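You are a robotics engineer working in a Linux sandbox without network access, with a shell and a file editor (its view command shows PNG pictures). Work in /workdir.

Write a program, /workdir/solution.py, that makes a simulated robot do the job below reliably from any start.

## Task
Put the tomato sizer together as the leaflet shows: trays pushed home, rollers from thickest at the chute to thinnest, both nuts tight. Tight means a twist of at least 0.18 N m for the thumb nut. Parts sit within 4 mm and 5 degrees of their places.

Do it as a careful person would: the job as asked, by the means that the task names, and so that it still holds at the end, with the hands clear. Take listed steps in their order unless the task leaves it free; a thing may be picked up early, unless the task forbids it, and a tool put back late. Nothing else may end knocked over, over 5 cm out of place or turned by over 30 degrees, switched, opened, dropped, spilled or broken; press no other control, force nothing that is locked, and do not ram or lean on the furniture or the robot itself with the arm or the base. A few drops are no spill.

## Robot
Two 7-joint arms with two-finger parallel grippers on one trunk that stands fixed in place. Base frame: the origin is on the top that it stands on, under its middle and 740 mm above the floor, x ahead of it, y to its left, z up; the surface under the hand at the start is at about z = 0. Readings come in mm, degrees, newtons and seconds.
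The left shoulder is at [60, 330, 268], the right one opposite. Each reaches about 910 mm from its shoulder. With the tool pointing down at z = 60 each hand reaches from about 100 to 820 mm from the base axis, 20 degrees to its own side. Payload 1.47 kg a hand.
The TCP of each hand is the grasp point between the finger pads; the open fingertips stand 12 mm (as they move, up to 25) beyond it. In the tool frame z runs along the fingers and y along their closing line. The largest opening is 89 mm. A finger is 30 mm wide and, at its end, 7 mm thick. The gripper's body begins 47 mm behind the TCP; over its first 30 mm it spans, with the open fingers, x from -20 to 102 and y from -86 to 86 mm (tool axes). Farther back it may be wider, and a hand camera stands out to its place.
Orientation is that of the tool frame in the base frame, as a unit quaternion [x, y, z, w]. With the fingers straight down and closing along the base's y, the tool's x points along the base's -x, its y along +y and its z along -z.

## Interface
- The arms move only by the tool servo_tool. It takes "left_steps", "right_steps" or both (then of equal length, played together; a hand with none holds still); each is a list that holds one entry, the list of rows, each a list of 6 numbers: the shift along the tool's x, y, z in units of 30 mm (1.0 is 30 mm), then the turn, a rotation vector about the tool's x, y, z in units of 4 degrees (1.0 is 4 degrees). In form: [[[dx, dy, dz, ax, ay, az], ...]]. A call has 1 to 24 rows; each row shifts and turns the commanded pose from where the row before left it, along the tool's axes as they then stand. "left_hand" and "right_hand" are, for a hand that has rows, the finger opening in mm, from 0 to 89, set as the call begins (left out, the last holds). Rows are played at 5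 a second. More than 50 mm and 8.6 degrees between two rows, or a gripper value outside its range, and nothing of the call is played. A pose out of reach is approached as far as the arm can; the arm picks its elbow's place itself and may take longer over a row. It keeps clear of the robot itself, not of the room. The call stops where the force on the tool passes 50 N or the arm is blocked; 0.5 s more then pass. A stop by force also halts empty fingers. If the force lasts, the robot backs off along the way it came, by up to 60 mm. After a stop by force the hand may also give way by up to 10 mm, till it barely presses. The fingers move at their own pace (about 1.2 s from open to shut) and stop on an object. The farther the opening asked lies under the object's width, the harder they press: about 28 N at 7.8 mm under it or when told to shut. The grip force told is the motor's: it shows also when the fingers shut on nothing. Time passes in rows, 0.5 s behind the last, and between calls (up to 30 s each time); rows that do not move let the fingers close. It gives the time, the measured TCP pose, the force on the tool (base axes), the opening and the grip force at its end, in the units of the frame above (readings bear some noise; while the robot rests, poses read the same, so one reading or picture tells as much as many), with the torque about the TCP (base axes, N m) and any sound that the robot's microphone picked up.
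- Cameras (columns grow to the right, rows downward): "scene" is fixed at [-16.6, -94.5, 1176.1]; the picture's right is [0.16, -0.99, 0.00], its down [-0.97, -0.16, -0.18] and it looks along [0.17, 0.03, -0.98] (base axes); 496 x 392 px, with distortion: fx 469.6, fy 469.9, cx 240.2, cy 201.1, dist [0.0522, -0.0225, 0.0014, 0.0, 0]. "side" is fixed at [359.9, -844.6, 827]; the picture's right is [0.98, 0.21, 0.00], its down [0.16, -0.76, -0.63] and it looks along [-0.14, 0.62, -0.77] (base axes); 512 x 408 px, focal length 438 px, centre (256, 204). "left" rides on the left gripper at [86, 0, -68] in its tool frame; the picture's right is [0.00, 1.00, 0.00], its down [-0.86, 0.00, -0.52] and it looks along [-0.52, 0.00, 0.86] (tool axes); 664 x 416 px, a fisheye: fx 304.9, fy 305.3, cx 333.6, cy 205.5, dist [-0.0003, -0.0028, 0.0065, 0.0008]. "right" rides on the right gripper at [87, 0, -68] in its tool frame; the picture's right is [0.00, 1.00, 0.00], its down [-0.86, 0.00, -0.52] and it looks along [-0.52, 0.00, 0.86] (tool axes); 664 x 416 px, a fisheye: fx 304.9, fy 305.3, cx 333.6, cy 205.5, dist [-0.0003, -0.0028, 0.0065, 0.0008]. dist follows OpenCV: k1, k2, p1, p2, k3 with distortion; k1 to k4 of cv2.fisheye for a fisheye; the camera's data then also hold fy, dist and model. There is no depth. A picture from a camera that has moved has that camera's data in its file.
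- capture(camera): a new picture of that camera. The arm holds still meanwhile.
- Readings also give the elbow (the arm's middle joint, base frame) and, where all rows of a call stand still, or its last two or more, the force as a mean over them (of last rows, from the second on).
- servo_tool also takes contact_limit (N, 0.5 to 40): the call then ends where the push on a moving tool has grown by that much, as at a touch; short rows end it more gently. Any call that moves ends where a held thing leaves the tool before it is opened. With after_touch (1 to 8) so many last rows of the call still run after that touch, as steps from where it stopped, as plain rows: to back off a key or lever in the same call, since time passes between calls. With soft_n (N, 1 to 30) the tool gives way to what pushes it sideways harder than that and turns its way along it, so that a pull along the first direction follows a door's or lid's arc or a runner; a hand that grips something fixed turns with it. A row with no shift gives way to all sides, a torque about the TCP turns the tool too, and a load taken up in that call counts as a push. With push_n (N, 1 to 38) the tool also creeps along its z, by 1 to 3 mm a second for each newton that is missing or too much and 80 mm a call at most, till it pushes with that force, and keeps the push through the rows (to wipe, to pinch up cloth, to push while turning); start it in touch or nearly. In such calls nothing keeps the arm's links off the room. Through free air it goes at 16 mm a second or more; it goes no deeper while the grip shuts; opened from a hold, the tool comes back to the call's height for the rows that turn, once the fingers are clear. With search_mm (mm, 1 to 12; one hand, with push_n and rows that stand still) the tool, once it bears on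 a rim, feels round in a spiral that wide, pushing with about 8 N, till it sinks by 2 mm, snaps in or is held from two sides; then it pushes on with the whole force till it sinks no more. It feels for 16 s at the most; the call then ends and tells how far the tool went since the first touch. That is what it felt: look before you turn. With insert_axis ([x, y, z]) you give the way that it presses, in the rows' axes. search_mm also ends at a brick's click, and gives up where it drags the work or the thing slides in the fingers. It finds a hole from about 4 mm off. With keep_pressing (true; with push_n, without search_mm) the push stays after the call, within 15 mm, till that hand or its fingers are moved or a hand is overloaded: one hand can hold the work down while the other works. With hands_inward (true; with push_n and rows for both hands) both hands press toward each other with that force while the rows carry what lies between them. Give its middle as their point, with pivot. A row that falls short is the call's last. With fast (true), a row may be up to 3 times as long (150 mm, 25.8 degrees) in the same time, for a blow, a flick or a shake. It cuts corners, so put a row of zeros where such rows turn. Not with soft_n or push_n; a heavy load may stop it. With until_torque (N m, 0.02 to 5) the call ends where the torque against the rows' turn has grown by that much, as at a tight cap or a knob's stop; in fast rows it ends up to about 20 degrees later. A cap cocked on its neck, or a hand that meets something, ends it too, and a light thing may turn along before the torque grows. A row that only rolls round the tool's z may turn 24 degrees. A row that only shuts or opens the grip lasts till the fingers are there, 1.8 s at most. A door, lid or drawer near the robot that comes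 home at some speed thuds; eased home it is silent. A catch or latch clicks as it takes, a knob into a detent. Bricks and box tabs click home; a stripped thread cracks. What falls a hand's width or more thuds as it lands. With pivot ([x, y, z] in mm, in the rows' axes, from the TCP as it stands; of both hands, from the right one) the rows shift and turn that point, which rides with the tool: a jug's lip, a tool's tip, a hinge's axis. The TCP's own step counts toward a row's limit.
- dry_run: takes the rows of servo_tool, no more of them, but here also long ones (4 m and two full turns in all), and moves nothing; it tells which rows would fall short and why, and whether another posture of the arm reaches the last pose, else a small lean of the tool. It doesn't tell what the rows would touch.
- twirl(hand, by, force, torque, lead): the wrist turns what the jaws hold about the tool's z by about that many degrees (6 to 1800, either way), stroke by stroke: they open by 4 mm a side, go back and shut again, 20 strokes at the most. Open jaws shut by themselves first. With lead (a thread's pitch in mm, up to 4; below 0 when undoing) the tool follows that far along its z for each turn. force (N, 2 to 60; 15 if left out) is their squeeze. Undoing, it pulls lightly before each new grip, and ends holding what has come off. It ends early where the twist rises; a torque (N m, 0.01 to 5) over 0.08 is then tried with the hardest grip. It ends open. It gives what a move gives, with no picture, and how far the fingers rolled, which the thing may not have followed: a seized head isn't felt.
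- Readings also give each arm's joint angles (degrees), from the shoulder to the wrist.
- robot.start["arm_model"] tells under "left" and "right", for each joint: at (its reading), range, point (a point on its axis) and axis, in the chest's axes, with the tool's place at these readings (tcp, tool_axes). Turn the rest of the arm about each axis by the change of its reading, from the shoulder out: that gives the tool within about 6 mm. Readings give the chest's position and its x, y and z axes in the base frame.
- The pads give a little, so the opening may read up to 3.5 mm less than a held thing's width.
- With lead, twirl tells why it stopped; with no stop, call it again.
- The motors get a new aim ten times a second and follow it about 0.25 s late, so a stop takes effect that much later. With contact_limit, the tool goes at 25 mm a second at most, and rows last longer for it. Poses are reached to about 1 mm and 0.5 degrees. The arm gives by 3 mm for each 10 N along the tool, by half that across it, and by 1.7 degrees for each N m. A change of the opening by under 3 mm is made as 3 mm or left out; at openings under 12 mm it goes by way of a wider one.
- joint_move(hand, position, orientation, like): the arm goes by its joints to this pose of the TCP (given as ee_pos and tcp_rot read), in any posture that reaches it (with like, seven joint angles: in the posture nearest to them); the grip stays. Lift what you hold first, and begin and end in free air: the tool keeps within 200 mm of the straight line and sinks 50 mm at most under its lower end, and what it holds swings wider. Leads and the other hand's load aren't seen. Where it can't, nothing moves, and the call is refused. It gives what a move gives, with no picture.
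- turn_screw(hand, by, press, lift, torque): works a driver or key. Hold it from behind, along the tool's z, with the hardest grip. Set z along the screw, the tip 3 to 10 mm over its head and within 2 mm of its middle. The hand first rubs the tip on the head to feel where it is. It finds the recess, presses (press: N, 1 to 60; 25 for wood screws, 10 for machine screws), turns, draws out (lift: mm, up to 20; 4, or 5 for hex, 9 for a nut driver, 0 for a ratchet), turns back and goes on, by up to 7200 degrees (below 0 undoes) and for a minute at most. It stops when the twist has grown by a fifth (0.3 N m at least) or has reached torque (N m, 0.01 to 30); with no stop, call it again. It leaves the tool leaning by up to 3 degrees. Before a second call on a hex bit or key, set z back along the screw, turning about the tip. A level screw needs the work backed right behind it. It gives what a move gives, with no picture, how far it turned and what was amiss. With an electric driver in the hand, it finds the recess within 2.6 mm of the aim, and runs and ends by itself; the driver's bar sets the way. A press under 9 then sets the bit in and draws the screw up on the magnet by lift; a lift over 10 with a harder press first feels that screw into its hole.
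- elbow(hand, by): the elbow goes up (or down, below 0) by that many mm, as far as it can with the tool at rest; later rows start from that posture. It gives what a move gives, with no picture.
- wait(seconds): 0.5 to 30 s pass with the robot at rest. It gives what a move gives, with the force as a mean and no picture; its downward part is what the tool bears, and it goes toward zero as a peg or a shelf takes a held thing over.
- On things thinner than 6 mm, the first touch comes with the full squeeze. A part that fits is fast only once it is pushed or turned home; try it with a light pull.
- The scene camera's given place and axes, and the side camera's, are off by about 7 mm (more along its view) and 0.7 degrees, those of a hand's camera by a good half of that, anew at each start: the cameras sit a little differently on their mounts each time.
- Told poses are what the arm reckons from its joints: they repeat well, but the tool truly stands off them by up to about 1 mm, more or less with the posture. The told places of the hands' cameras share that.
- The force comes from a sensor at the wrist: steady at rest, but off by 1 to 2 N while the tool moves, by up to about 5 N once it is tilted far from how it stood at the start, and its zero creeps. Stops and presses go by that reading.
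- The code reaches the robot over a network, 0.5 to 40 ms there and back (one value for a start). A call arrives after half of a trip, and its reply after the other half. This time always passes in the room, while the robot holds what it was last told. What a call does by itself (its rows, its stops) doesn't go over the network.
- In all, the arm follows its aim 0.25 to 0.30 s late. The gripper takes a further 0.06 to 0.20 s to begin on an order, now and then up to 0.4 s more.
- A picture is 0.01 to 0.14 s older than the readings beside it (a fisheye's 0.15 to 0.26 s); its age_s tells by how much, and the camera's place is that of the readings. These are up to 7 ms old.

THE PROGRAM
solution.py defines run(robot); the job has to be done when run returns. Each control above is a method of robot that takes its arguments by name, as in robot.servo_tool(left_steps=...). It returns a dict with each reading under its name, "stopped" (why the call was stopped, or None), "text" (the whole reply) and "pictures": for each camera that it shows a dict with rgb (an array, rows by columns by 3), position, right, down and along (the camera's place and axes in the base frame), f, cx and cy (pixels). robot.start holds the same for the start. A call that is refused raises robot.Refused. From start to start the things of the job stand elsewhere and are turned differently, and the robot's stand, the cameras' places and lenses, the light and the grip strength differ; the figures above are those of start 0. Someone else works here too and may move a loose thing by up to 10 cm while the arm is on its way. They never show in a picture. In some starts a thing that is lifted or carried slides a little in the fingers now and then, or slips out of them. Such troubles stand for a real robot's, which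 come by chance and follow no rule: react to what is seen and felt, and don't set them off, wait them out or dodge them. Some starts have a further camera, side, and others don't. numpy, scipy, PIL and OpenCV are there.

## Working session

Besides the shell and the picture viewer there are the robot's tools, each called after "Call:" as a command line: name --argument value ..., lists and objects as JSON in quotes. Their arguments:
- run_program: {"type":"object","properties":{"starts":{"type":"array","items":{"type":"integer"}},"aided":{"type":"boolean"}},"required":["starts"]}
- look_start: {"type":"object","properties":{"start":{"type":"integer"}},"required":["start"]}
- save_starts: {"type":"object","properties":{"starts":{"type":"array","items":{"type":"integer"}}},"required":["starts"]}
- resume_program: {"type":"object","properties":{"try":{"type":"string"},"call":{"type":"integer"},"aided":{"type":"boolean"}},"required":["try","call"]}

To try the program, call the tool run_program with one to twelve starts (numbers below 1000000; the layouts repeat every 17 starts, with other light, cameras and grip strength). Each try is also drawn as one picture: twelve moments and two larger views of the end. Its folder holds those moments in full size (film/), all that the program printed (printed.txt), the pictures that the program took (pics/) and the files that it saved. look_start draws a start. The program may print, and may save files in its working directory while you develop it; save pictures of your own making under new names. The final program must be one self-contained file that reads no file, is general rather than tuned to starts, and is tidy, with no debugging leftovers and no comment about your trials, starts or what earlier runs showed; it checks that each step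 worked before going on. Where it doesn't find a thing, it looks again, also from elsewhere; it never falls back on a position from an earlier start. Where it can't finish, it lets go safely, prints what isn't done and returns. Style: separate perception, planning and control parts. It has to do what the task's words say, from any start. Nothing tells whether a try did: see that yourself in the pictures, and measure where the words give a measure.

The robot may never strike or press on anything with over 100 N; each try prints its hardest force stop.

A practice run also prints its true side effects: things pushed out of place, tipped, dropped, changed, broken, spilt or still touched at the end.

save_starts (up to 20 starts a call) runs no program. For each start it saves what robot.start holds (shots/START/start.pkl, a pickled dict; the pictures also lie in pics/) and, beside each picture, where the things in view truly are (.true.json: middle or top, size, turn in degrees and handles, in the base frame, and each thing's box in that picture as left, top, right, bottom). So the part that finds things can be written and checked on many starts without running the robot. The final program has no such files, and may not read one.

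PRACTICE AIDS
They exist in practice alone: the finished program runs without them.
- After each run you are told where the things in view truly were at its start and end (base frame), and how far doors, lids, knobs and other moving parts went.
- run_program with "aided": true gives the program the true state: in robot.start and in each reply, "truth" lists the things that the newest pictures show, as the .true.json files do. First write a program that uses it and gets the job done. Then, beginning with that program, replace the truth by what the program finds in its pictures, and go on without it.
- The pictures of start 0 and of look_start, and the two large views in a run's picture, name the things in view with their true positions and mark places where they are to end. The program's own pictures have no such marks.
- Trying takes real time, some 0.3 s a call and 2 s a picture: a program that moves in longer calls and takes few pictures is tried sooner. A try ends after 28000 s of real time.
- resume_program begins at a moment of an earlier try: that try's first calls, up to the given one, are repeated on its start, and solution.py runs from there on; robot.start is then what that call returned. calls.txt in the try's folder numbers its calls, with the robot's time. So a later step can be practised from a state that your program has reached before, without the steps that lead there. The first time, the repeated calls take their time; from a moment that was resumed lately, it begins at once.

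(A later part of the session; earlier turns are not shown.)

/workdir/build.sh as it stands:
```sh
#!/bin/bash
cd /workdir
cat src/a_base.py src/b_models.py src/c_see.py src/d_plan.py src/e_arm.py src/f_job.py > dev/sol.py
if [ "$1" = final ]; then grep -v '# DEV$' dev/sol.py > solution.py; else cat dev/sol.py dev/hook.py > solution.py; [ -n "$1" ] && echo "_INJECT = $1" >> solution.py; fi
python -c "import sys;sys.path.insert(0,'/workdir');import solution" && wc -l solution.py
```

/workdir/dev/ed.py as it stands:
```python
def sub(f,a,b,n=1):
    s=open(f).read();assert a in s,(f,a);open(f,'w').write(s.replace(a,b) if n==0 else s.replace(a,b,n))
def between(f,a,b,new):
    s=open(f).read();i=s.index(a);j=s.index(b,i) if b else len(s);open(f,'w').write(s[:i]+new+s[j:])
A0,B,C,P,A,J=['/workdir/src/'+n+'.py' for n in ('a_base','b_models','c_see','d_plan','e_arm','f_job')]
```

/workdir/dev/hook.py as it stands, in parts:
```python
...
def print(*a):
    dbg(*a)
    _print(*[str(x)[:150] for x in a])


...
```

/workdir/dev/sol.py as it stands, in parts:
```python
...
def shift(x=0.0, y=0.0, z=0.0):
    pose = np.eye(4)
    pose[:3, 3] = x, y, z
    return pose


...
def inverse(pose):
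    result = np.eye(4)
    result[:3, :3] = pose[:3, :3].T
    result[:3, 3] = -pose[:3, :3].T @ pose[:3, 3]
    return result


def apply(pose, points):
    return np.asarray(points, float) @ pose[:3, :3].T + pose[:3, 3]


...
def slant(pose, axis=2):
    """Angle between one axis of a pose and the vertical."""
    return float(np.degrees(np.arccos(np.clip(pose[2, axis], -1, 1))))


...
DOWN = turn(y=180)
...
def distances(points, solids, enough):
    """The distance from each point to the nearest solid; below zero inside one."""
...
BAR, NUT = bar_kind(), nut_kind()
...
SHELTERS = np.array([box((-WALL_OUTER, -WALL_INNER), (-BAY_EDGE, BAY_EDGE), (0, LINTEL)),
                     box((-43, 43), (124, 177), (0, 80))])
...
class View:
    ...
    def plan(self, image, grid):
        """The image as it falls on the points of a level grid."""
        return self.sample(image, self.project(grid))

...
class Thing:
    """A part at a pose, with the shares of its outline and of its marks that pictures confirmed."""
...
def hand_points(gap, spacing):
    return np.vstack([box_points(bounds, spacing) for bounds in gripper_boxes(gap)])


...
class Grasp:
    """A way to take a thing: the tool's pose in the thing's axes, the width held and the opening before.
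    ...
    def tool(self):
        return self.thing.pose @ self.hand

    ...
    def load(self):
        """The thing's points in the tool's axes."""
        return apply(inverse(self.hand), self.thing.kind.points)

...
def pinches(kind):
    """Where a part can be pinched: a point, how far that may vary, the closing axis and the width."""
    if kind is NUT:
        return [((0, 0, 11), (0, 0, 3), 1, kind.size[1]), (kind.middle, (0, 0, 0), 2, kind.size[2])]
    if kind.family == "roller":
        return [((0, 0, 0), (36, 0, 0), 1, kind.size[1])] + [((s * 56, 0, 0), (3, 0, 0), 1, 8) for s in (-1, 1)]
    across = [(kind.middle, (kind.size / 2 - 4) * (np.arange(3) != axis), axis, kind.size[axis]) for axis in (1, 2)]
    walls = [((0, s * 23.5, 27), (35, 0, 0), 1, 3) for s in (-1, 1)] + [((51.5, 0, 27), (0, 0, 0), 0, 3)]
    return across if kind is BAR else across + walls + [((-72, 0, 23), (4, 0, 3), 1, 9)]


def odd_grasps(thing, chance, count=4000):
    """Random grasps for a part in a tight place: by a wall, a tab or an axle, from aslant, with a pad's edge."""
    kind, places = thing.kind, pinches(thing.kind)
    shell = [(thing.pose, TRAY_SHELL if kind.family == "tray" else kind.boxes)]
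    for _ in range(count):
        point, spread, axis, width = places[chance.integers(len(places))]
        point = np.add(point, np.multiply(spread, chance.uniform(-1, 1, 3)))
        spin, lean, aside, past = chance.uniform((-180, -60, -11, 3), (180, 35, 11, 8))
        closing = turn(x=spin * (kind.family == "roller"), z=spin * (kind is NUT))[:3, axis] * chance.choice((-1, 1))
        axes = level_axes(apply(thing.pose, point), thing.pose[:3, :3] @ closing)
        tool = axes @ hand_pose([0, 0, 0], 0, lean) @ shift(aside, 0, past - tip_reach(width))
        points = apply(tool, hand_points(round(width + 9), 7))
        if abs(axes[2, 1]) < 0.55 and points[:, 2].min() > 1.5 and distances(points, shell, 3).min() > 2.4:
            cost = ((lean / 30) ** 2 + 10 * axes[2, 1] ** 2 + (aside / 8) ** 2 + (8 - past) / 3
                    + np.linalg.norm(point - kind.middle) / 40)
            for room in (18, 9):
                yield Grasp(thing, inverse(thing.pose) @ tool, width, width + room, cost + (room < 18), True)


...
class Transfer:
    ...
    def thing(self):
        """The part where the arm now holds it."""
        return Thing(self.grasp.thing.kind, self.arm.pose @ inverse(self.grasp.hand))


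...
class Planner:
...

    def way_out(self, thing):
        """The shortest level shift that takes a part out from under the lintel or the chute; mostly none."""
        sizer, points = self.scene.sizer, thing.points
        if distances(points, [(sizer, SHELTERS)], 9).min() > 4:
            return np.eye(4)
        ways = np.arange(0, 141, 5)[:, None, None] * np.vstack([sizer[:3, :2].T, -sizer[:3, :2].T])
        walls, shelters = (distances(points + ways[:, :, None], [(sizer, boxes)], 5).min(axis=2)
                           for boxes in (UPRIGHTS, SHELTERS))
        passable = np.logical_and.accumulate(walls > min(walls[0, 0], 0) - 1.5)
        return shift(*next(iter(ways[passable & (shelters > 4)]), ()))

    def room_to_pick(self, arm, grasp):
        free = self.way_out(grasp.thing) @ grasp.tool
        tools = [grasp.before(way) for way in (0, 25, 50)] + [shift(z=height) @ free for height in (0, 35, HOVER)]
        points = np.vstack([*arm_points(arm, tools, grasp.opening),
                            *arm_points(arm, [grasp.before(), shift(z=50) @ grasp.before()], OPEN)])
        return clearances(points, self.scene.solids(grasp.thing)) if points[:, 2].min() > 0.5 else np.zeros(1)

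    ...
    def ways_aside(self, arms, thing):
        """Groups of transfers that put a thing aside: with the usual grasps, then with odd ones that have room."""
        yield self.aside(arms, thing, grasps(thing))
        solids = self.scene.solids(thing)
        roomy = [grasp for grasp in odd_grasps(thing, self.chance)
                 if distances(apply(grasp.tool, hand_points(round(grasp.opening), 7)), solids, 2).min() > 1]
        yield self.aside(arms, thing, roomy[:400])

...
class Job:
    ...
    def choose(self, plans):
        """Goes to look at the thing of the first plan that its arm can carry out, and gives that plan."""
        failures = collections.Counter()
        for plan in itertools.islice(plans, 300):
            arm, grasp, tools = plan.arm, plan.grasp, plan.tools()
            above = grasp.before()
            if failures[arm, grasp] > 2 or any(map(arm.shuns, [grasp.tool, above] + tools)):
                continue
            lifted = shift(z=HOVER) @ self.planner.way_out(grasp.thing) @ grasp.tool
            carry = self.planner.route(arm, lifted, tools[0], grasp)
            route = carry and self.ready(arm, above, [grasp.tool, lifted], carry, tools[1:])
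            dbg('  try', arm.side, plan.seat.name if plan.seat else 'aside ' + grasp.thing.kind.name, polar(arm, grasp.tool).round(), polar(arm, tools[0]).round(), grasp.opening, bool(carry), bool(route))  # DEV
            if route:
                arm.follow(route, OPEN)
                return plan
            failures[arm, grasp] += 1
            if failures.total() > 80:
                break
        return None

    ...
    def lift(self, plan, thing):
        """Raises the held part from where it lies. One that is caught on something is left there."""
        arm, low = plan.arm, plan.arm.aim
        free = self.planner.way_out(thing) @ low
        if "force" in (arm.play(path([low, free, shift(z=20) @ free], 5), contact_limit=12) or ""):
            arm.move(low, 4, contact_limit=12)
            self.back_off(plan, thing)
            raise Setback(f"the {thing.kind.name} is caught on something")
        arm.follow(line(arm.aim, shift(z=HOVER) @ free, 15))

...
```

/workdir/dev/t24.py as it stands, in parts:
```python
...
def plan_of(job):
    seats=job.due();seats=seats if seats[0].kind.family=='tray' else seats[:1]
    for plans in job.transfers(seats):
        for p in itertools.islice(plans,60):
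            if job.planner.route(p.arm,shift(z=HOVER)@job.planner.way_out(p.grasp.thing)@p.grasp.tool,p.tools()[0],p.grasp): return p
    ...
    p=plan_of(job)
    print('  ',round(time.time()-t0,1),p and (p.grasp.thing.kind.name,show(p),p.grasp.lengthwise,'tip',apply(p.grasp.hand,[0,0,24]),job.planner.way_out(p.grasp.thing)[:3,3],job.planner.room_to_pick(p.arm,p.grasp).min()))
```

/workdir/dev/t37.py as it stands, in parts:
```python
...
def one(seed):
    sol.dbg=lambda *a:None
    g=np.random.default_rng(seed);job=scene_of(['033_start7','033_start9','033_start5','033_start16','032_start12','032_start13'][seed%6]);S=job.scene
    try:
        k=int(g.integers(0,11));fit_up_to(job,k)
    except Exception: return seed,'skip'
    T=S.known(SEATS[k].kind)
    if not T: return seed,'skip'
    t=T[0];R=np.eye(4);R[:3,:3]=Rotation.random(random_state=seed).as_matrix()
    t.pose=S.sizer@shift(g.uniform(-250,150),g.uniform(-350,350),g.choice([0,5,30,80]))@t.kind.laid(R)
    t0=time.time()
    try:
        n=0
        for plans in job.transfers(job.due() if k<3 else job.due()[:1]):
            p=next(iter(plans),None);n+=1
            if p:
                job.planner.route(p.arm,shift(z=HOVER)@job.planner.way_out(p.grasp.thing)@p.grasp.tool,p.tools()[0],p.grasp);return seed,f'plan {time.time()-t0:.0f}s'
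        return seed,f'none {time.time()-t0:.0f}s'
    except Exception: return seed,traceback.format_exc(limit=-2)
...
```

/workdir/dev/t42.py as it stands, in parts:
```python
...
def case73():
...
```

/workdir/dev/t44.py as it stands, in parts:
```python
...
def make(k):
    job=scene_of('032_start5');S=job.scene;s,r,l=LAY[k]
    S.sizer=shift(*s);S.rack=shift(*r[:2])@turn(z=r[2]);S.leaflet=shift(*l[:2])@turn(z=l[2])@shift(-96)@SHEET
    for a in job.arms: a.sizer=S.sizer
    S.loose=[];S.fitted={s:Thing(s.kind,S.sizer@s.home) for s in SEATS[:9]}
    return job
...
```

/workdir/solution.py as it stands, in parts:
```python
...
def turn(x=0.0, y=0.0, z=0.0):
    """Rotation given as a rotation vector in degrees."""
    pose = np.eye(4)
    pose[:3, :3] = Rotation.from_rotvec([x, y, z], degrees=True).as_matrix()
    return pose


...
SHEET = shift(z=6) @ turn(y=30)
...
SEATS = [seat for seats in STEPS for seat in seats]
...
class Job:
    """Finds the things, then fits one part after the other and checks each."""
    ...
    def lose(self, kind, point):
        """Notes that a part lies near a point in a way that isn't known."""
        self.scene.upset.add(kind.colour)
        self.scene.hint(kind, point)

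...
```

```bash
cd /workdir/dev; cat > e28.py <<'E'
from ed import *
between(P,'    def way_out(self, thing):','        ways = np.arange(0, 141, 5)','''    def way_out(self, grasp, tool):
        """The tool pose shifted level till hand and load are out from under the lintel and the chute."""
        sizer, points = self.scene.sizer, apply(tool, np.vstack([grasp.load, hand_points(round(grasp.opening), 25)]))
        if distances(points, [(sizer, SHELTERS)], 9).min() > 4:
            return tool
''')
sub(P,"return shift(*next(iter(ways[passable & (shelters > 4)]), ()))","return shift(*next(iter(ways[passable & (shelters > 4)]), ())) @ tool")
sub(P,"free = self.way_out(grasp.thing) @ grasp.tool","free = self.way_out(grasp, grasp.tool)")
sub(J,"self.planner.way_out(grasp.thing) @ grasp.tool","self.planner.way_out(grasp, grasp.tool)")
sub(J,"free = self.planner.way_out(thing) @ low","free = self.planner.way_out(plan.grasp, low)")
sub(P,"(kind.middle, (0, 0, 0), 2, kind.size[2])","(kind.middle, (4, 4, 0), 2, kind.size[2])")
sub(P,'''            for room in (18, 9):
                yield Grasp(thing, inverse(thing.pose) @ tool, width, width + room, cost + (room < 18), True)''','''            for room, risk in ((18, 0), (9, 1), (5, 4)):
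                yield Grasp(thing, inverse(thing.pose) @ tool, width, width + room, cost + risk, True)''')
sub(P,"roomy[:400]","roomy[:600]")
E
python e28.py; sed -i 's/job.planner.way_out(p.grasp.thing)@p.grasp.tool/job.planner.way_out(p.grasp,p.grasp.tool)/; s/job.planner.way_out(p.grasp.thing)\[:3,3\]/(job.planner.way_out(p.grasp,p.grasp.tool)-p.grasp.tool)[:3,3]/' t24.py t37.py; cd ..; ./build.sh; cd dev; cat > t47.py <<'E'
from t44 import *
import t42
from t24 import plan_of
R=[r for r in pickle.load(open('dead.pkl','rb')) if r[0] in (5,31,37,49,53,108,128,138,168,208,274,330,369,381,401)]
def two(r):
    if r is None: job,t,_=t42.case73()
    else: job=make(r[1]);t=Thing(NUT,r[6]);job.scene.loose=[t]
    t0=time.time()
    for k in range(3):
        p=plan_of(job)
        if p: break
    return r and (r[0],int(r[2]),r[3].round().astype(int).tolist()),k,round(time.time()-t0),p and (p.arm.side,bool(p.seat),p.grasp.width,p.grasp.opening,round(slant(p.grasp.tool@DOWN)),(job.planner.way_out(p.grasp,p.grasp.tool)-p.grasp.tool)[:3,3].round())
sol.dbg=lambda *a:None
for o in mp.Pool(2).imap(two,[None]+R): print(*o,flush=True)
E
OMP_NUM_THREADS=1 timeout 560 python t47.py
```

```text
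2463 solution.py
None 0 88 ('left', False, np.float64(17.0), np.float64(35.0), 24, array([0., 0., 0.]))
(5, 2, [31, 189, 14]) 0 34 ('left', False, np.float64(17.0), np.float64(35.0), 33, array([ 0., 25.,  0.]))
(31, 1, [81, 143, 9]) 1 45 ('left', False, np.float64(27.0), np.float64(45.0), 9, array([0., 0., 0.]))
(37, 2, [72, -31, 18]) 2 437 None
(49, 1, [31, 185, 9]) 0 7 ('left', False, np.float64(27.0), np.float64(36.0), 55, array([ 0., 25.,  0.]))
(53, 2, [109, 148, 14]) 2 74 None
(108, 0, [271, 212, 9]) 1 43 ('left', False, np.float64(27.0), np.float64(45.0), 18, array([0., 0., 0.]))
(128, 2, [-62, 312, 18]) 0 31 ('left', False, np.float64(17.0), np.float64(22.0), 23, array([0., 0., 0.]))
(138, 1, [-117, 132, 9]) 2 56 ('left', False, np.float64(27.0), np.float64(45.0), 15, array([0., 0., 0.]))
(168, 1, [-15, 174, 9]) 2 64 None
(208, 2, [-118, 333, 19]) 0 66 ('left', False, np.float64(17.0), np.float64(22.0), 19, array([0., 0., 0.]))
(274, 1, [-89, 195, 9]) 1 37 ('left', False, np.float64(27.0), np.float64(45.0), 12, array([0., 0., 0.]))
(330, 2, [82, 173, 14]) 0 33 ('right', False, np.float64(17.0), np.float64(26.0), 56, array([ 0., 15.,  0.]))
(369, 2, [46, 171, 14]) 0 31 ('left', False, np.float64(27.0), np.float64(45.0), 35, array([ 0., 20.,  0.]))
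(381, 2, [0, 190, 14]) 0 34 ('left', False, np.float64(27.0), np.float64(45.0), 33, array([ 0., 30.,  0.]))
```

```bash
cd /workdir; sed -n '398,416p' runs/036_start73/calls.txt | tr '\n' ';'; python - <<'E'
import pickle
L=pickle.load(open('/workdir/runs/035_start57/log.pkl','rb'));print([L[0][2]['arm_model'][s]['point'][0] for s in ('left','right')])
E
./build.sh; cat >> solution.py <<'E'


def _survey(self):
    S = self.scene
    S.sizer, S.rack, S.leaflet = shift(400, 45), shift(269, 342) @ turn(z=25), shift(606, 23) @ shift(-96) @ SHEET
    S.rack_filled = 4
    for arm in self.arms:
        arm.sizer = S.sizer
    S.fitted = {s: Thing(s.kind, S.sizer @ s.home) for s in SEATS[:10]}
    self.lose(NUT, [349, 248, 0])


Job.survey = _survey
_run2 = run


def run(robot):
    robot.start.setdefault("arm_model", {"left": {"point": [[60, 330, 0]]}, "right": {"point": [[60, -330, 0]]}})
    _run2(robot)
E
```

```text
398 920.1 s servo_tool;399 921.1 s wait;400 921.1 s capture;401 921.2 s dry_run;402 926.6 s servo_tool;403 928.4 s servo_tool;404 929.4 s wait;405 929.4 s capture;406 955.1 s servo_tool;407 956.1 s servo_tool;408 956.9 s servo_tool;409 957.0 s dry_run;410 962.4 s servo_tool;411 965.9 s servo_tool;412 966.9 s wait;413 966.9 s capture;414 967.0 s dry_run;415 970.0 s servo_tool;416 971.0 s wait;[[60.0, 330.0, 0.0], [60.0, -330.0, 0.0]]
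2463 solution.py
```

Call:
resume_program --try "036_start73" --call 413

```text
start 73: the program ran to its end; ended at 2129 s after 521 calls; force stops 0; side effects: none; picture: runs/037_start73/film.png
truly, at the start (base frame, mm): catch tray middle [198.0, -286.0, 17.0], turned -112.0 degrees; catch tray middle [400.0, -244.0, 17.0], turned -117.0 degrees; catch tray middle [171.0, -119.0, 17.0], turned 143.0 degrees; thickest roller middle [281.0, 317.0, 30.0], turned -65.0 degrees; thick roller middle [231.0, 422.0, 30.0], turned -65.0 degrees; thin roller middle [305.0, 264.0, 30.0], turned -65.0 degrees; thinnest roller middle [256.0, 369.0, 30.0], turned -65.0 degrees; keeper bar middle [338.0, -413.0, 6.0], turned -11.0 degrees; keeper bar middle [524.0, -348.0, 6.0], turned -93.0 degrees; thumb nut middle [531.0, 285.0, 9.0], turned -97.0 degrees; thumb nut middle [457.0, 387.0, 9.0], turned -148.0 degrees; roller rack middle [269.0, 342.0, 17.0], turned -65.0 degrees; leaflet middle [606.0, 23.0, 133.0], turned -90.0 degrees
truly, at the end (base frame, mm): catch tray middle [377.0, 103.0, 21.0], turned -90.0 degrees; catch tray middle [377.0, 45.0, 21.0], turned -90.0 degrees; catch tray middle [377.0, -14.0, 21.0], turned -90.0 degrees; thickest roller middle [401.0, 129.0, 70.0], turned -90.0 degrees; thick roller middle [399.0, 72.0, 70.0], turned -90.0 degrees; thin roller middle [399.0, 17.0, 70.0], turned -90.0 degrees; thinnest roller middle [401.0, -39.0, 70.0], turned -90.0 degrees; keeper bar middle [348.0, 46.0, 84.0], turned 90.0 degrees; keeper bar middle [453.0, 45.0, 84.0], turned -90.0 degrees; thumb nut middle [452.0, 45.0, 99.0], turned -168.0 degrees; thumb nut middle [475.0, 402.0, 14.0], turned 41.0 degrees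; guide roller middle [265.0, 660.0, 25.0], turned -90.0 degrees; guide roller middle [265.0, 590.0, 25.0], turned -90.0 degrees; retaining cap middle [345.0, 660.0, 8.0], turned -90.0 degrees; retaining cap middle [345.0, 590.0, 8.0], turned -90.0 degrees; peel plate middle [425.0, 625.0, 36.0], turned -90.0 degrees
Trying again: no hand can take the thumb nut.
Trying again: no hand can take the thumb nut.
Trying again: the part slipped out of the left hand.
Trying again: the fingers didn't close on the thumb nut.
Trying again: the fingers didn't close on the thumb nut.
Trying again: the fingers didn't close on the thumb nut.
<run_path>.Stuck: the thumb nut is nowhere to be seen
Giving up: the thumb nut is nowhere to be seen.
Not done: front thumb nut.
```

```bash
cd /workdir; ./build.sh final; cut -c1-210 runs/037_start73/dbg.txt | head -70
```

```text
2313 solution.py
lead thumb nut [349. 248.   0.] #1
  locate thumb nut 3 225 [366.6 178.9  34.8] [368.6 173.5  35.4] 171 24.9 0.23 0.14 1.0 [0.64, 0.6, 0.56] [(0.28, 171), (0.25, 72), (0.24, 58), (0.22, 11)] #16
  locate thumb nut 3 144 [347.1 247.8  14.3] [349.2 247.5  14.9] 91 1.3 0.91 0.37 1.0 [0.87, 0.75, 0.57] [(1.06, 91), (1.05, 90), (0.6, 160), (0.58, 90)] #16
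Trying again: no hand can take the thumb nut. #16
lead thumb nut [349.2 247.5   0. ] #19
  locate thumb nut 3 147 [368.8 178.6  35.4] [367.5 181.1  35.5] 95 21.4 0.29 0.2 1.0 [0.8, 0.62, 0.43] [(0.37, 95), (0.32, 80), (0.3, 169), (0.29, 125)] #34
  locate thumb nut 3 145 [350.3 248.7  15. ] [349.3 247.6  15.1] 91 1.4 1.0 0.34 1.0 [0.87, 0.75, 0.57] [(1.14, 91), (1.09, 90), (1.08, 90), (0.61, 45)] #34
Trying again: no hand can take the thumb nut. #34
lead thumb nut [349.3 247.6   0. ] #37
  locate thumb nut 3 231 [368.  180.9  39.8] [369.4 174.1  36.5] 173 26.5 0.36 0.25 1.0 [0.76, 0.61, 0.48] [(0.46, 173), (0.44, 87), (0.36, 94), (0.35, 123)] #52
  locate thumb nut 3 141 [350.  249.   14.7] [349.3 247.2  13.5] 90 0.0 0.87 0.5 1.0 [0.85, 0.72, 0.59] [(1.15, 90), (1.09, 91), (0.61, 44), (0.58, 90)] #52
  try left aside thumb nut [ 305.  -17.   39. -129.   -0.   19.] [ 382.    6.   79. -264.   -0.   19.] 35.0 True True #53
PLAN aside left 1124.9 #54
  refit thumb nut [ 0.   1.  -0.3  0.4 -0.   0. ] 1.0 1.0 #56
Trying again: the part slipped out of the left hand. #61
  LOST at [-48.2 197.4 108.9] from [-42.9 206.5  13.5] #61
  TRUTH thumb nut [] #64
lead thumb nut [349.5 248.1   0. ] #64
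  locate thumb nut 3 223 [368.3 180.   41.3] [364.2 184.6  41.2] 89 27.7 0.34 0.17 1.0 [0.89, 0.83, 0.45] [(0.41, 89), (0.35, 91), (0.35, 87), (0.34, 87)] #78
  locate thumb nut 3 121 [328.4 115.3  12.9] [328.8 117.7   8.5] 180 -0.0 0.5 0.15 1.0 [0.26, 0.35, 0.27] [(0.64, 180), (0.52, 180), (0.48, 46), (0.44, 44)] #78
  locate thumb nut 3 69 [123.4 300.3  11.5] [117.3 305.2  13.5] 0 5.0 0.17 0.12 1.0 [0.62, 0.58, 0.48] [(0.3, 0)] #78
  locate thumb nut 3 58 [367.4 180.   61.3] [369.  174.9  61.7] 24 51.1 0.41 0.25 1.0 [0.5, 0.4, 0.56] [(0.51, 24), (0.49, 95), (0.43, 144), (0.42, 104)] #78
  locate thumb nut 3 38 [302.  244.   11.7] [297.9 252.6  18.5] 90 5.0 0.26 0.12 1.0 [1.0, 1.0, 1.0] [(0.39, 90)] #78
lead thumb nut [327.9 118.4   0. ] #78
  locate thumb nut 3 337 [392.  179.6  62.4] [394.7 176.4  63.5] 97 49.1 0.27 0.12 1.0 [0.67, 0.38, 0.65] [(0.32, 97), (0.28, 88), (0.27, 55), (0.22, 144)] #93
  locate thumb nut 3 100 [332.2  88.9  17.4] [325.4  86.6  37.3] 85 23.5 0.26 0.28 1.0 [0.98, 0.34, 0.96] [(0.37, 85)] #93
  locate thumb nut 3 82 [440.3 103.2  54.4] [432.1 101.8  53.6] 126 37.6 0.24 0.21 1.0 [0.48, 0.33, 0.19] [(0.32, 126), (0.2, 107), (0.19, 88)] #93
lead thumb nut [400.  45.   0.] #95
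  locate thumb nut 3 107 [391.  168.6  73.3] [391.  161.3  68. ] 88 54.4 0.14 0.38 1.0 [0.71, 1.0, 0.23] [(0.29, 88), (0.28, 107), (0.27, 135), (0.25, 42)] #110
lead thumb nut [269. 342.   0.] #110
  locate thumb nut 3 465 [360.7 187.   37.7] [363.4 175.2  38.3] 95 24.1 0.32 0.5 1.0 [0.86, 0.92, 0.82] [(0.52, 95), (0.47, 89), (0.33, 97), (0.32, 167)] #126
  locate thumb nut 3 71 [297.4 246.   13.5] [295.7 250.5  14.1] 174 4.2 1.0 1.0 1.0 [0.31, 0.31, 0.06] [(1.4, 174), (1.2, 47), (1.13, 131), (1.05, 180)] #126
  try left aside thumb nut [ 247.  -18.   39. -209.    6.   -0.] [382.   5.  73. -85.   0.  -1.] 45.0 True True #127
PLAN aside left 1287.9 #128
  refit thumb nut [0. 0. 0. 0. 0. 0.] 0.0 0.0 #130
Trying again: the fingers didn't close on the thumb nut. #134
lead thumb nut [295.7 250.5   0. ] #137
  locate thumb nut 3 170 [297.2 249.4  14.2] [296.6 249.   15.6] 178 6.7 0.92 0.67 1.0 [1.0, 1.0, 1.0] [(1.19, 178), (1.0, 180), (0.99, 180), (0.85, 149)] #152
  try left aside thumb nut [ 250.  -19.   36. -220.    2.   -0.] [382.   5.  69. -85.  -0.   1.] 45.0 True True #153
PLAN aside left 1345.3 #154
  refit thumb nut [-0.2  0.6 -0.   0.   0.   0. ] 0.5 1.0 #156
lead thumb nut [440. 365.   0.] #165
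  locate thumb nut 3 213 [442.1 364.9  11.9] [441.1 364.3   8.5] 180 0.0 0.79 0.52 1.0 [1.0, 1.0, 1.0] [(1.08, 180), (0.97, 0), (0.96, 0), (0.57, 90)] #180
  locate thumb nut 3 102 [435.  199.7  52.2] [439.4 203.1  52.2] 87 38.5 0.48 0.25 1.0 [1.0, 1.0, 0.72] [(0.58, 87), (0.4, 144), (0.39, 38), (0.33, 83)] #180
  locate thumb nut 3 87 [367.3 194.9  49.4] [365.3 167.6  42.8] 89 29.2 0.6 0.5 1.0 [0.54, 0.44, 0.0] [(0.8, 89), (0.55, 106), (0.48, 81), (0.39, 114)] #180
  try left aside thumb nut [ 379.    7.   29. -109.    0.   55.] [ 415.   12.   70. -303.    0.  -35.] 45.0 True True #181
PLAN aside left 1406.6 #182
  refit thumb nut [-1.4  0.5  0.   0.   0.   0. ] 1.0 1.0 #184
lead thumb nut [480. 405.   0.] #194
  locate thumb nut 3 193 [475.5 401.5  15.8] [475.3 401.4  13.5] 90 -0.0 0.71 0.23 1.0 [1.0, 1.0, 1.0] [(0.88, 90), (0.5, 90)] #208
  locate thumb nut 3 53 [359.6 303.1  23.2] [358. 296.  19.] 118 3.1 1.0 0.5 1.0 [0.36, 0.0, 0.37] [(1.2, 118), (0.96, 66), (0.85, 90), (0.81, 90)] #208
  try left aside thumb nut [ 311.   -5.   33. -212.    6.   -4.] [ 387.    5.   73. -130.    7.   24.] 45.0 True True #209
PLAN aside left 1485.1 #210
  refit thumb nut [-0.5 -6.6 -1.  -0.5 -0.   0.3] 1.0 1.0 #212
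Trying again: the fingers didn't close on the thumb nut. #217
lead thumb nut [354.3 301.5   0. ] #220
  locate thumb nut 3 258 [365.9 176.4  38.1] [363.4 176.2  40.6] 94 26.5 0.32 0.29 1.0 [0.9, 1.0, 0.38] [(0.44, 94), (0.42, 94), (0.4, 178), (0.32, 1)] #236
  locate thumb nut 3 256 [474.8 401.5  15.1] [475.8 401.5  13.5] 90 -0.0 0.7 0.43 1.0 [1.0, 1.0, 1.0] [(0.96, 90), (0.61, 90)] #236
  locate thumb nut 3 139 [329.6 133.7  27.8] [328.4 138.9  41.1] 127 25.2 0.44 0.25 1.0 [0.77, 0.71, 0.67] [(0.54, 127), (0.45, 77), (0.39, 89), (0.35, 147)] #236
  locate thumb nut 3 27 [342.  205.8  91. ] [341.4 205.2  98.1] 97 83.7 0.31 0.31 1.0 [1.0, 1.0, 1.0] [(0.43, 97), (0.42, 149), (0.4, 82), (0.38, 91)] #236
  locate thumb nut 3 332 [365.5 182.5  48.1] [363.  176.3  48.2] 95 34.0 0.3 0.57 1.0 [0.73, 1.0, 0.36] [(0.53, 95), (0.43, 129), (0.41, 94), (0.38, 133)] #236
  locate thumb nut 3 49 [268.2 236.5  19.2] [262.7 234.7  13.5] 180 5.0 0.44 0.5 1.0 [0.65, 0.35, 0.54] [(0.72, 180), (0.69, 90)] #236
  locate thumb nut 3 41 [342.6 198.1  85.5] [339.8 199.3  91. ] 5 81.9 0.36 0.42 1.0 [1.0, 1.0, 1.0] [(0.53, 5), (0.5, 88), (0.48, 173), (0.4, 82)] #236
lead thumb nut [480. 405.   0.] #236
  locate thumb nut 3 196 [476.1 401.6  15.7] [475.6 401.5  13.5] 90 0.0 0.7 0.23 1.0 [1.0, 1.0, 1.0] [(0.88, 90), (0.46, 90)] #251
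  locate thumb nut 3 60 [358.2 299.5  19.8] [359.2 293.9  18.8] 118 2.9 1.0 0.5 1.0 [0.36, 0.09, 0.38] [(1.2, 141), (1.2, 118), (1.2, 39), (1.17, 64)] #251
  try left aside thumb nut [ 316.   -5.   35. -209.   -2.  -11.] [ 388.    6.   76. -219.   -2.   16.] 45.0 True True #252
PLAN aside left 1597.9 #253
  refit thumb nut [-0.4 -1.6 -0.8 -0.2 -0.   0.1] 0.88 1.0 #255
Trying again: the fingers didn't close on the thumb nut. #260
```

```bash
cd /workdir && ls && wc -l src/*.py solution.py && cat build.sh && ls runs | tail -8 && grep -n "def " src/c_see.py
```

```text
build.sh
dev
pics
runs
shots
solution.py
src
start0
v
   122 src/a_base.py
   324 src/b_models.py
   677 src/c_see.py
   492 src/d_plan.py
   135 src/e_arm.py
   592 src/f_job.py
  2313 solution.py
  4655 total
#!/bin/bash
cd /workdir
cat src/a_base.py src/b_models.py src/c_see.py src/d_plan.py src/e_arm.py src/f_job.py > dev/sol.py
if [ "$1" = final ]; then grep -v '# DEV$' dev/sol.py > solution.py; else cat dev/sol.py dev/hook.py > solution.py; [ -n "$1" ] && echo "_INJECT = $1" >> solution.py; fi
python -c "import sys;sys.path.insert(0,'/workdir');import solution" && wc -l solution.py
036_start74
036_start75
036_start76
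036_start77
036_start78
036_start79
036_start80
037_start73
10:    def __init__(self, picture, tool=None, gap=None, mount=None):
25:    def take(self, rgb):
28:    def bleached(self, ground):
36:    def pixels(self, points):
50:    def project(self, points):
53:    def rays(self, pixels):
61:    def scale(self, point):
66:    def sample(image, pixels):
70:    def plan(self, image, grid):
74:    def usable(self, fingers=False):
91:    def mask(self, colour):
104:    def channel(self, colour):
123:    def match(self, unknowns, reach):
162:    def errors(self, unknowns):
166:    def support(self, unknowns, tolerance=1.3):
171:def fit(terms, spread, reaches):
178:    def errors(values):
195:def level_grid(x, y, z, cell):
201:def gradient(image):
206:def find_sizer(view):
225:def scan(views, model, poses, offsets, width, fingers=False):
242:def mount_by_fingers(views):
253:def calibrate(views, sizer, covers=()):
257:    def frame_in(view, k):
258:        def place(x):
271:def find_leaflet(view, sizer):
292:    def middle(self):
296:    def ends(self):
300:    def points(self):
304:    def solid(self):
308:    def lowest(self):
312:    def merit(self):
316:    def laid_out(self):
320:    def overlaps(self, other):
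324:def hidden(eye, points, solids):
340:    def hides(self, eye, points):
343:    def confuses(self, eye, points):
354:    def edges(self, eye):
361:def refit(views, thing, reach, cover=Cover([], []), spread=(20, 20, 0, 0, 0, 15), axes=None):
375:    def seen_from(view, k):
379:    def terms(model, colour):
383:    def support(group):
399:def find_in_hand(view, thing, cover, lifted):
412:def patches(view, colour, height):
427:def identify(view, kinds, place, length, width, racked):
447:    def __init__(self, views, colour, near, cover):
467:    def bounds(self, lump):
479:    def best_pose(self, kind, lump):
497:def tidy_pose(kind, pose):
504:def resting_fits(views, kind, rough, cover, floor):
523:def exposure(view, thing, cover):
529:def locate(views, kind, near, cover, floor=0.0):
546:def in_rack(rack, point):
550:def locate_nut_in_rack(views, rack, cover):
567:    def __init__(self, shoulders):
573:    def fixtures(self):
579:    def things(self, without=None):
582:    def solids(self, without=None):
585:    def cover(self, colour, without=None):
592:    def within(self, point):
596:    def known(self, kind):
599:    def missing(self, kind):
602:    def forget(self, thing):
605:    def hint(self, kind, point):
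608:    def gone(self, view, thing):
619:    def notice(self, view):
640:    def locate(self, views, kind, near):
648:    def racked(self, kinds, point):
652:    def add(self, thing):
662:    def leads(self, kind):
672:    def find_rack(self):
```

```bash
cd /workdir && sed -n 100,195p src/c_see.py
```

```text
                found = (np.abs(wrap(hue - middle)) < spread) & (saturation > 0.36) & (value * saturation > 9)
            self._cache[colour] = found.astype(np.float32)
        return self._cache[colour]

    def channel(self, colour):
        """An image that steps up from the background onto a thing of that colour."""
        if colour is None:
            return self.grey
        if colour == "black":
            return -self.hsv[..., 2]
        pure = cv2.cvtColor(np.float32([[[HUES[colour][0], 1, 1]]]), cv2.COLOR_HSV2RGB)[0, 0]
        return self.rgb @ unit(pure - pure.mean())


@dataclass
class Term:
    """A model seen in a view. place maps the unknowns to its pose in the camera's axes."""
    view: View
    model: object
    place: object
    colour: str = None
    fingers: bool = False

    def match(self, unknowns, reach):
        """Looks across each model edge for the nearest clear edge in the picture."""
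        view, pose = self.view, self.place(unknowns)
        points, along, inward = self.model.edges(inverse(pose)[:3, 3])
        spot = view.pixels(apply(pose, points))
        tangent = unit(view.pixels(apply(pose, points + 0.2 * along)) - spot)
        normal = tangent[:, ::-1] * [1, -1]
        normal *= np.sign(((view.pixels(apply(pose, points + 0.2 * inward)) - spot) * normal).sum(axis=1))[:, None]
        self.expected, self.shown = 0, 0.0
        self.points, self.spot, self.normal, self.weight = points[:0], spot[:0], normal[:0], np.zeros(0)
        if not len(points):
            return
        seen = view.sample(view.usable(self.fingers), spot[:, None])[:, 0] > 0.99
        self.expected, self.shown = int(seen.sum()), float(seen.mean())
        if not seen.any():
            return
        points, spot, tangent, normal = points[seen], spot[seen], tangent[seen], normal[seen]
        offsets = np.arange(-reach - 1.5, reach + 1.6, 0.5)
        across = spot[:, None] + offsets[:, None] * normal[:, None]
        image = view.channel(self.colour)
        profile = sum(view.sample(image, across + k * tangent[:, None]) for k in (-1, 0, 1)) / 3
        slope = (profile[:, 4:] - profile[:, :-4]) / 2
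        offsets, across = offsets[2:-2], across[:, 2:-2]
        score = slope * np.exp(-offsets ** 2 / (6 * reach ** 2))
        score[:, 1:-1] *= (slope[:, 1:-1] >= slope[:, 2:]) & (slope[:, 1:-1] >= slope[:, :-2])
        if self.colour in HUES:
            inside, outside = across + 2.5 * normal[:, None], across - 3.0 * normal[:, None]
            mask, faint = view.mask(self.colour), view.sample(image, outside) < 0.25 * view.sample(image, inside)
            score *= (view.sample(mask, inside) > 0.5) & ((view.sample(mask, outside) < 0.5) | faint)
        if not self.fingers:
            score *= view.sample(view.usable(), across) > 0.99
        best, rows = score[:, 1:-1].argmax(axis=1) + 1, np.arange(len(points))
        before, peak, after = (slope[rows, best + k] for k in (-1, 0, 1))
        offset = offsets[best] + 0.25 * np.clip((after - before) / np.maximum(2 * peak - before - after, 1e-6), -1, 1)
        found = score[rows, best] > 1.5
        self.points, self.normal = points[found], normal[found]
        self.spot = (spot + offset[:, None] * normal)[found]
        self.weight = np.minimum(peak[found] / 7, 1.0)

    def errors(self, unknowns):
        spot = self.view.pixels(apply(self.place(unknowns), self.points))
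        return ((spot - self.spot) * self.normal).sum(axis=1)

    def support(self, unknowns, tolerance=1.3):
        """The share of the visible edges that the picture confirms."""
        return float((np.abs(self.errors(unknowns)) < tolerance).sum() / max(self.expected, 8))


def fit(terms, spread, reaches):
    """Robust least squares on edge distances; spread is each unknown's prior deviation."""
    spread = np.array(spread, float)
    unknowns, free = np.zeros(len(spread)), np.flatnonzero(spread)
    prior = np.diag(spread[free] ** -2)
    nudges = 1e-3 * np.eye(len(spread))[free]

    def errors(values):
        return np.concatenate([term.errors(values) for term in terms])

    for reach in reaches:
        for term in terms:
            term.match(unknowns, reach)
        trust = np.concatenate([term.weight for term in terms]) ** 2
        now = errors(unknowns)
        slopes = np.array([errors(unknowns + nudge) - now for nudge in nudges]).T / 1e-3
        for _ in range(3):
            weighted = slopes.T * trust / (1 + (3 * now / reach) ** 2)
            change = np.linalg.solve(weighted @ slopes + prior, weighted @ now + prior @ unknowns[free])
            unknowns[free] -= change
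            now = now - slopes @ change
    return unknowns


def level_grid(x, y, z, cell):
```

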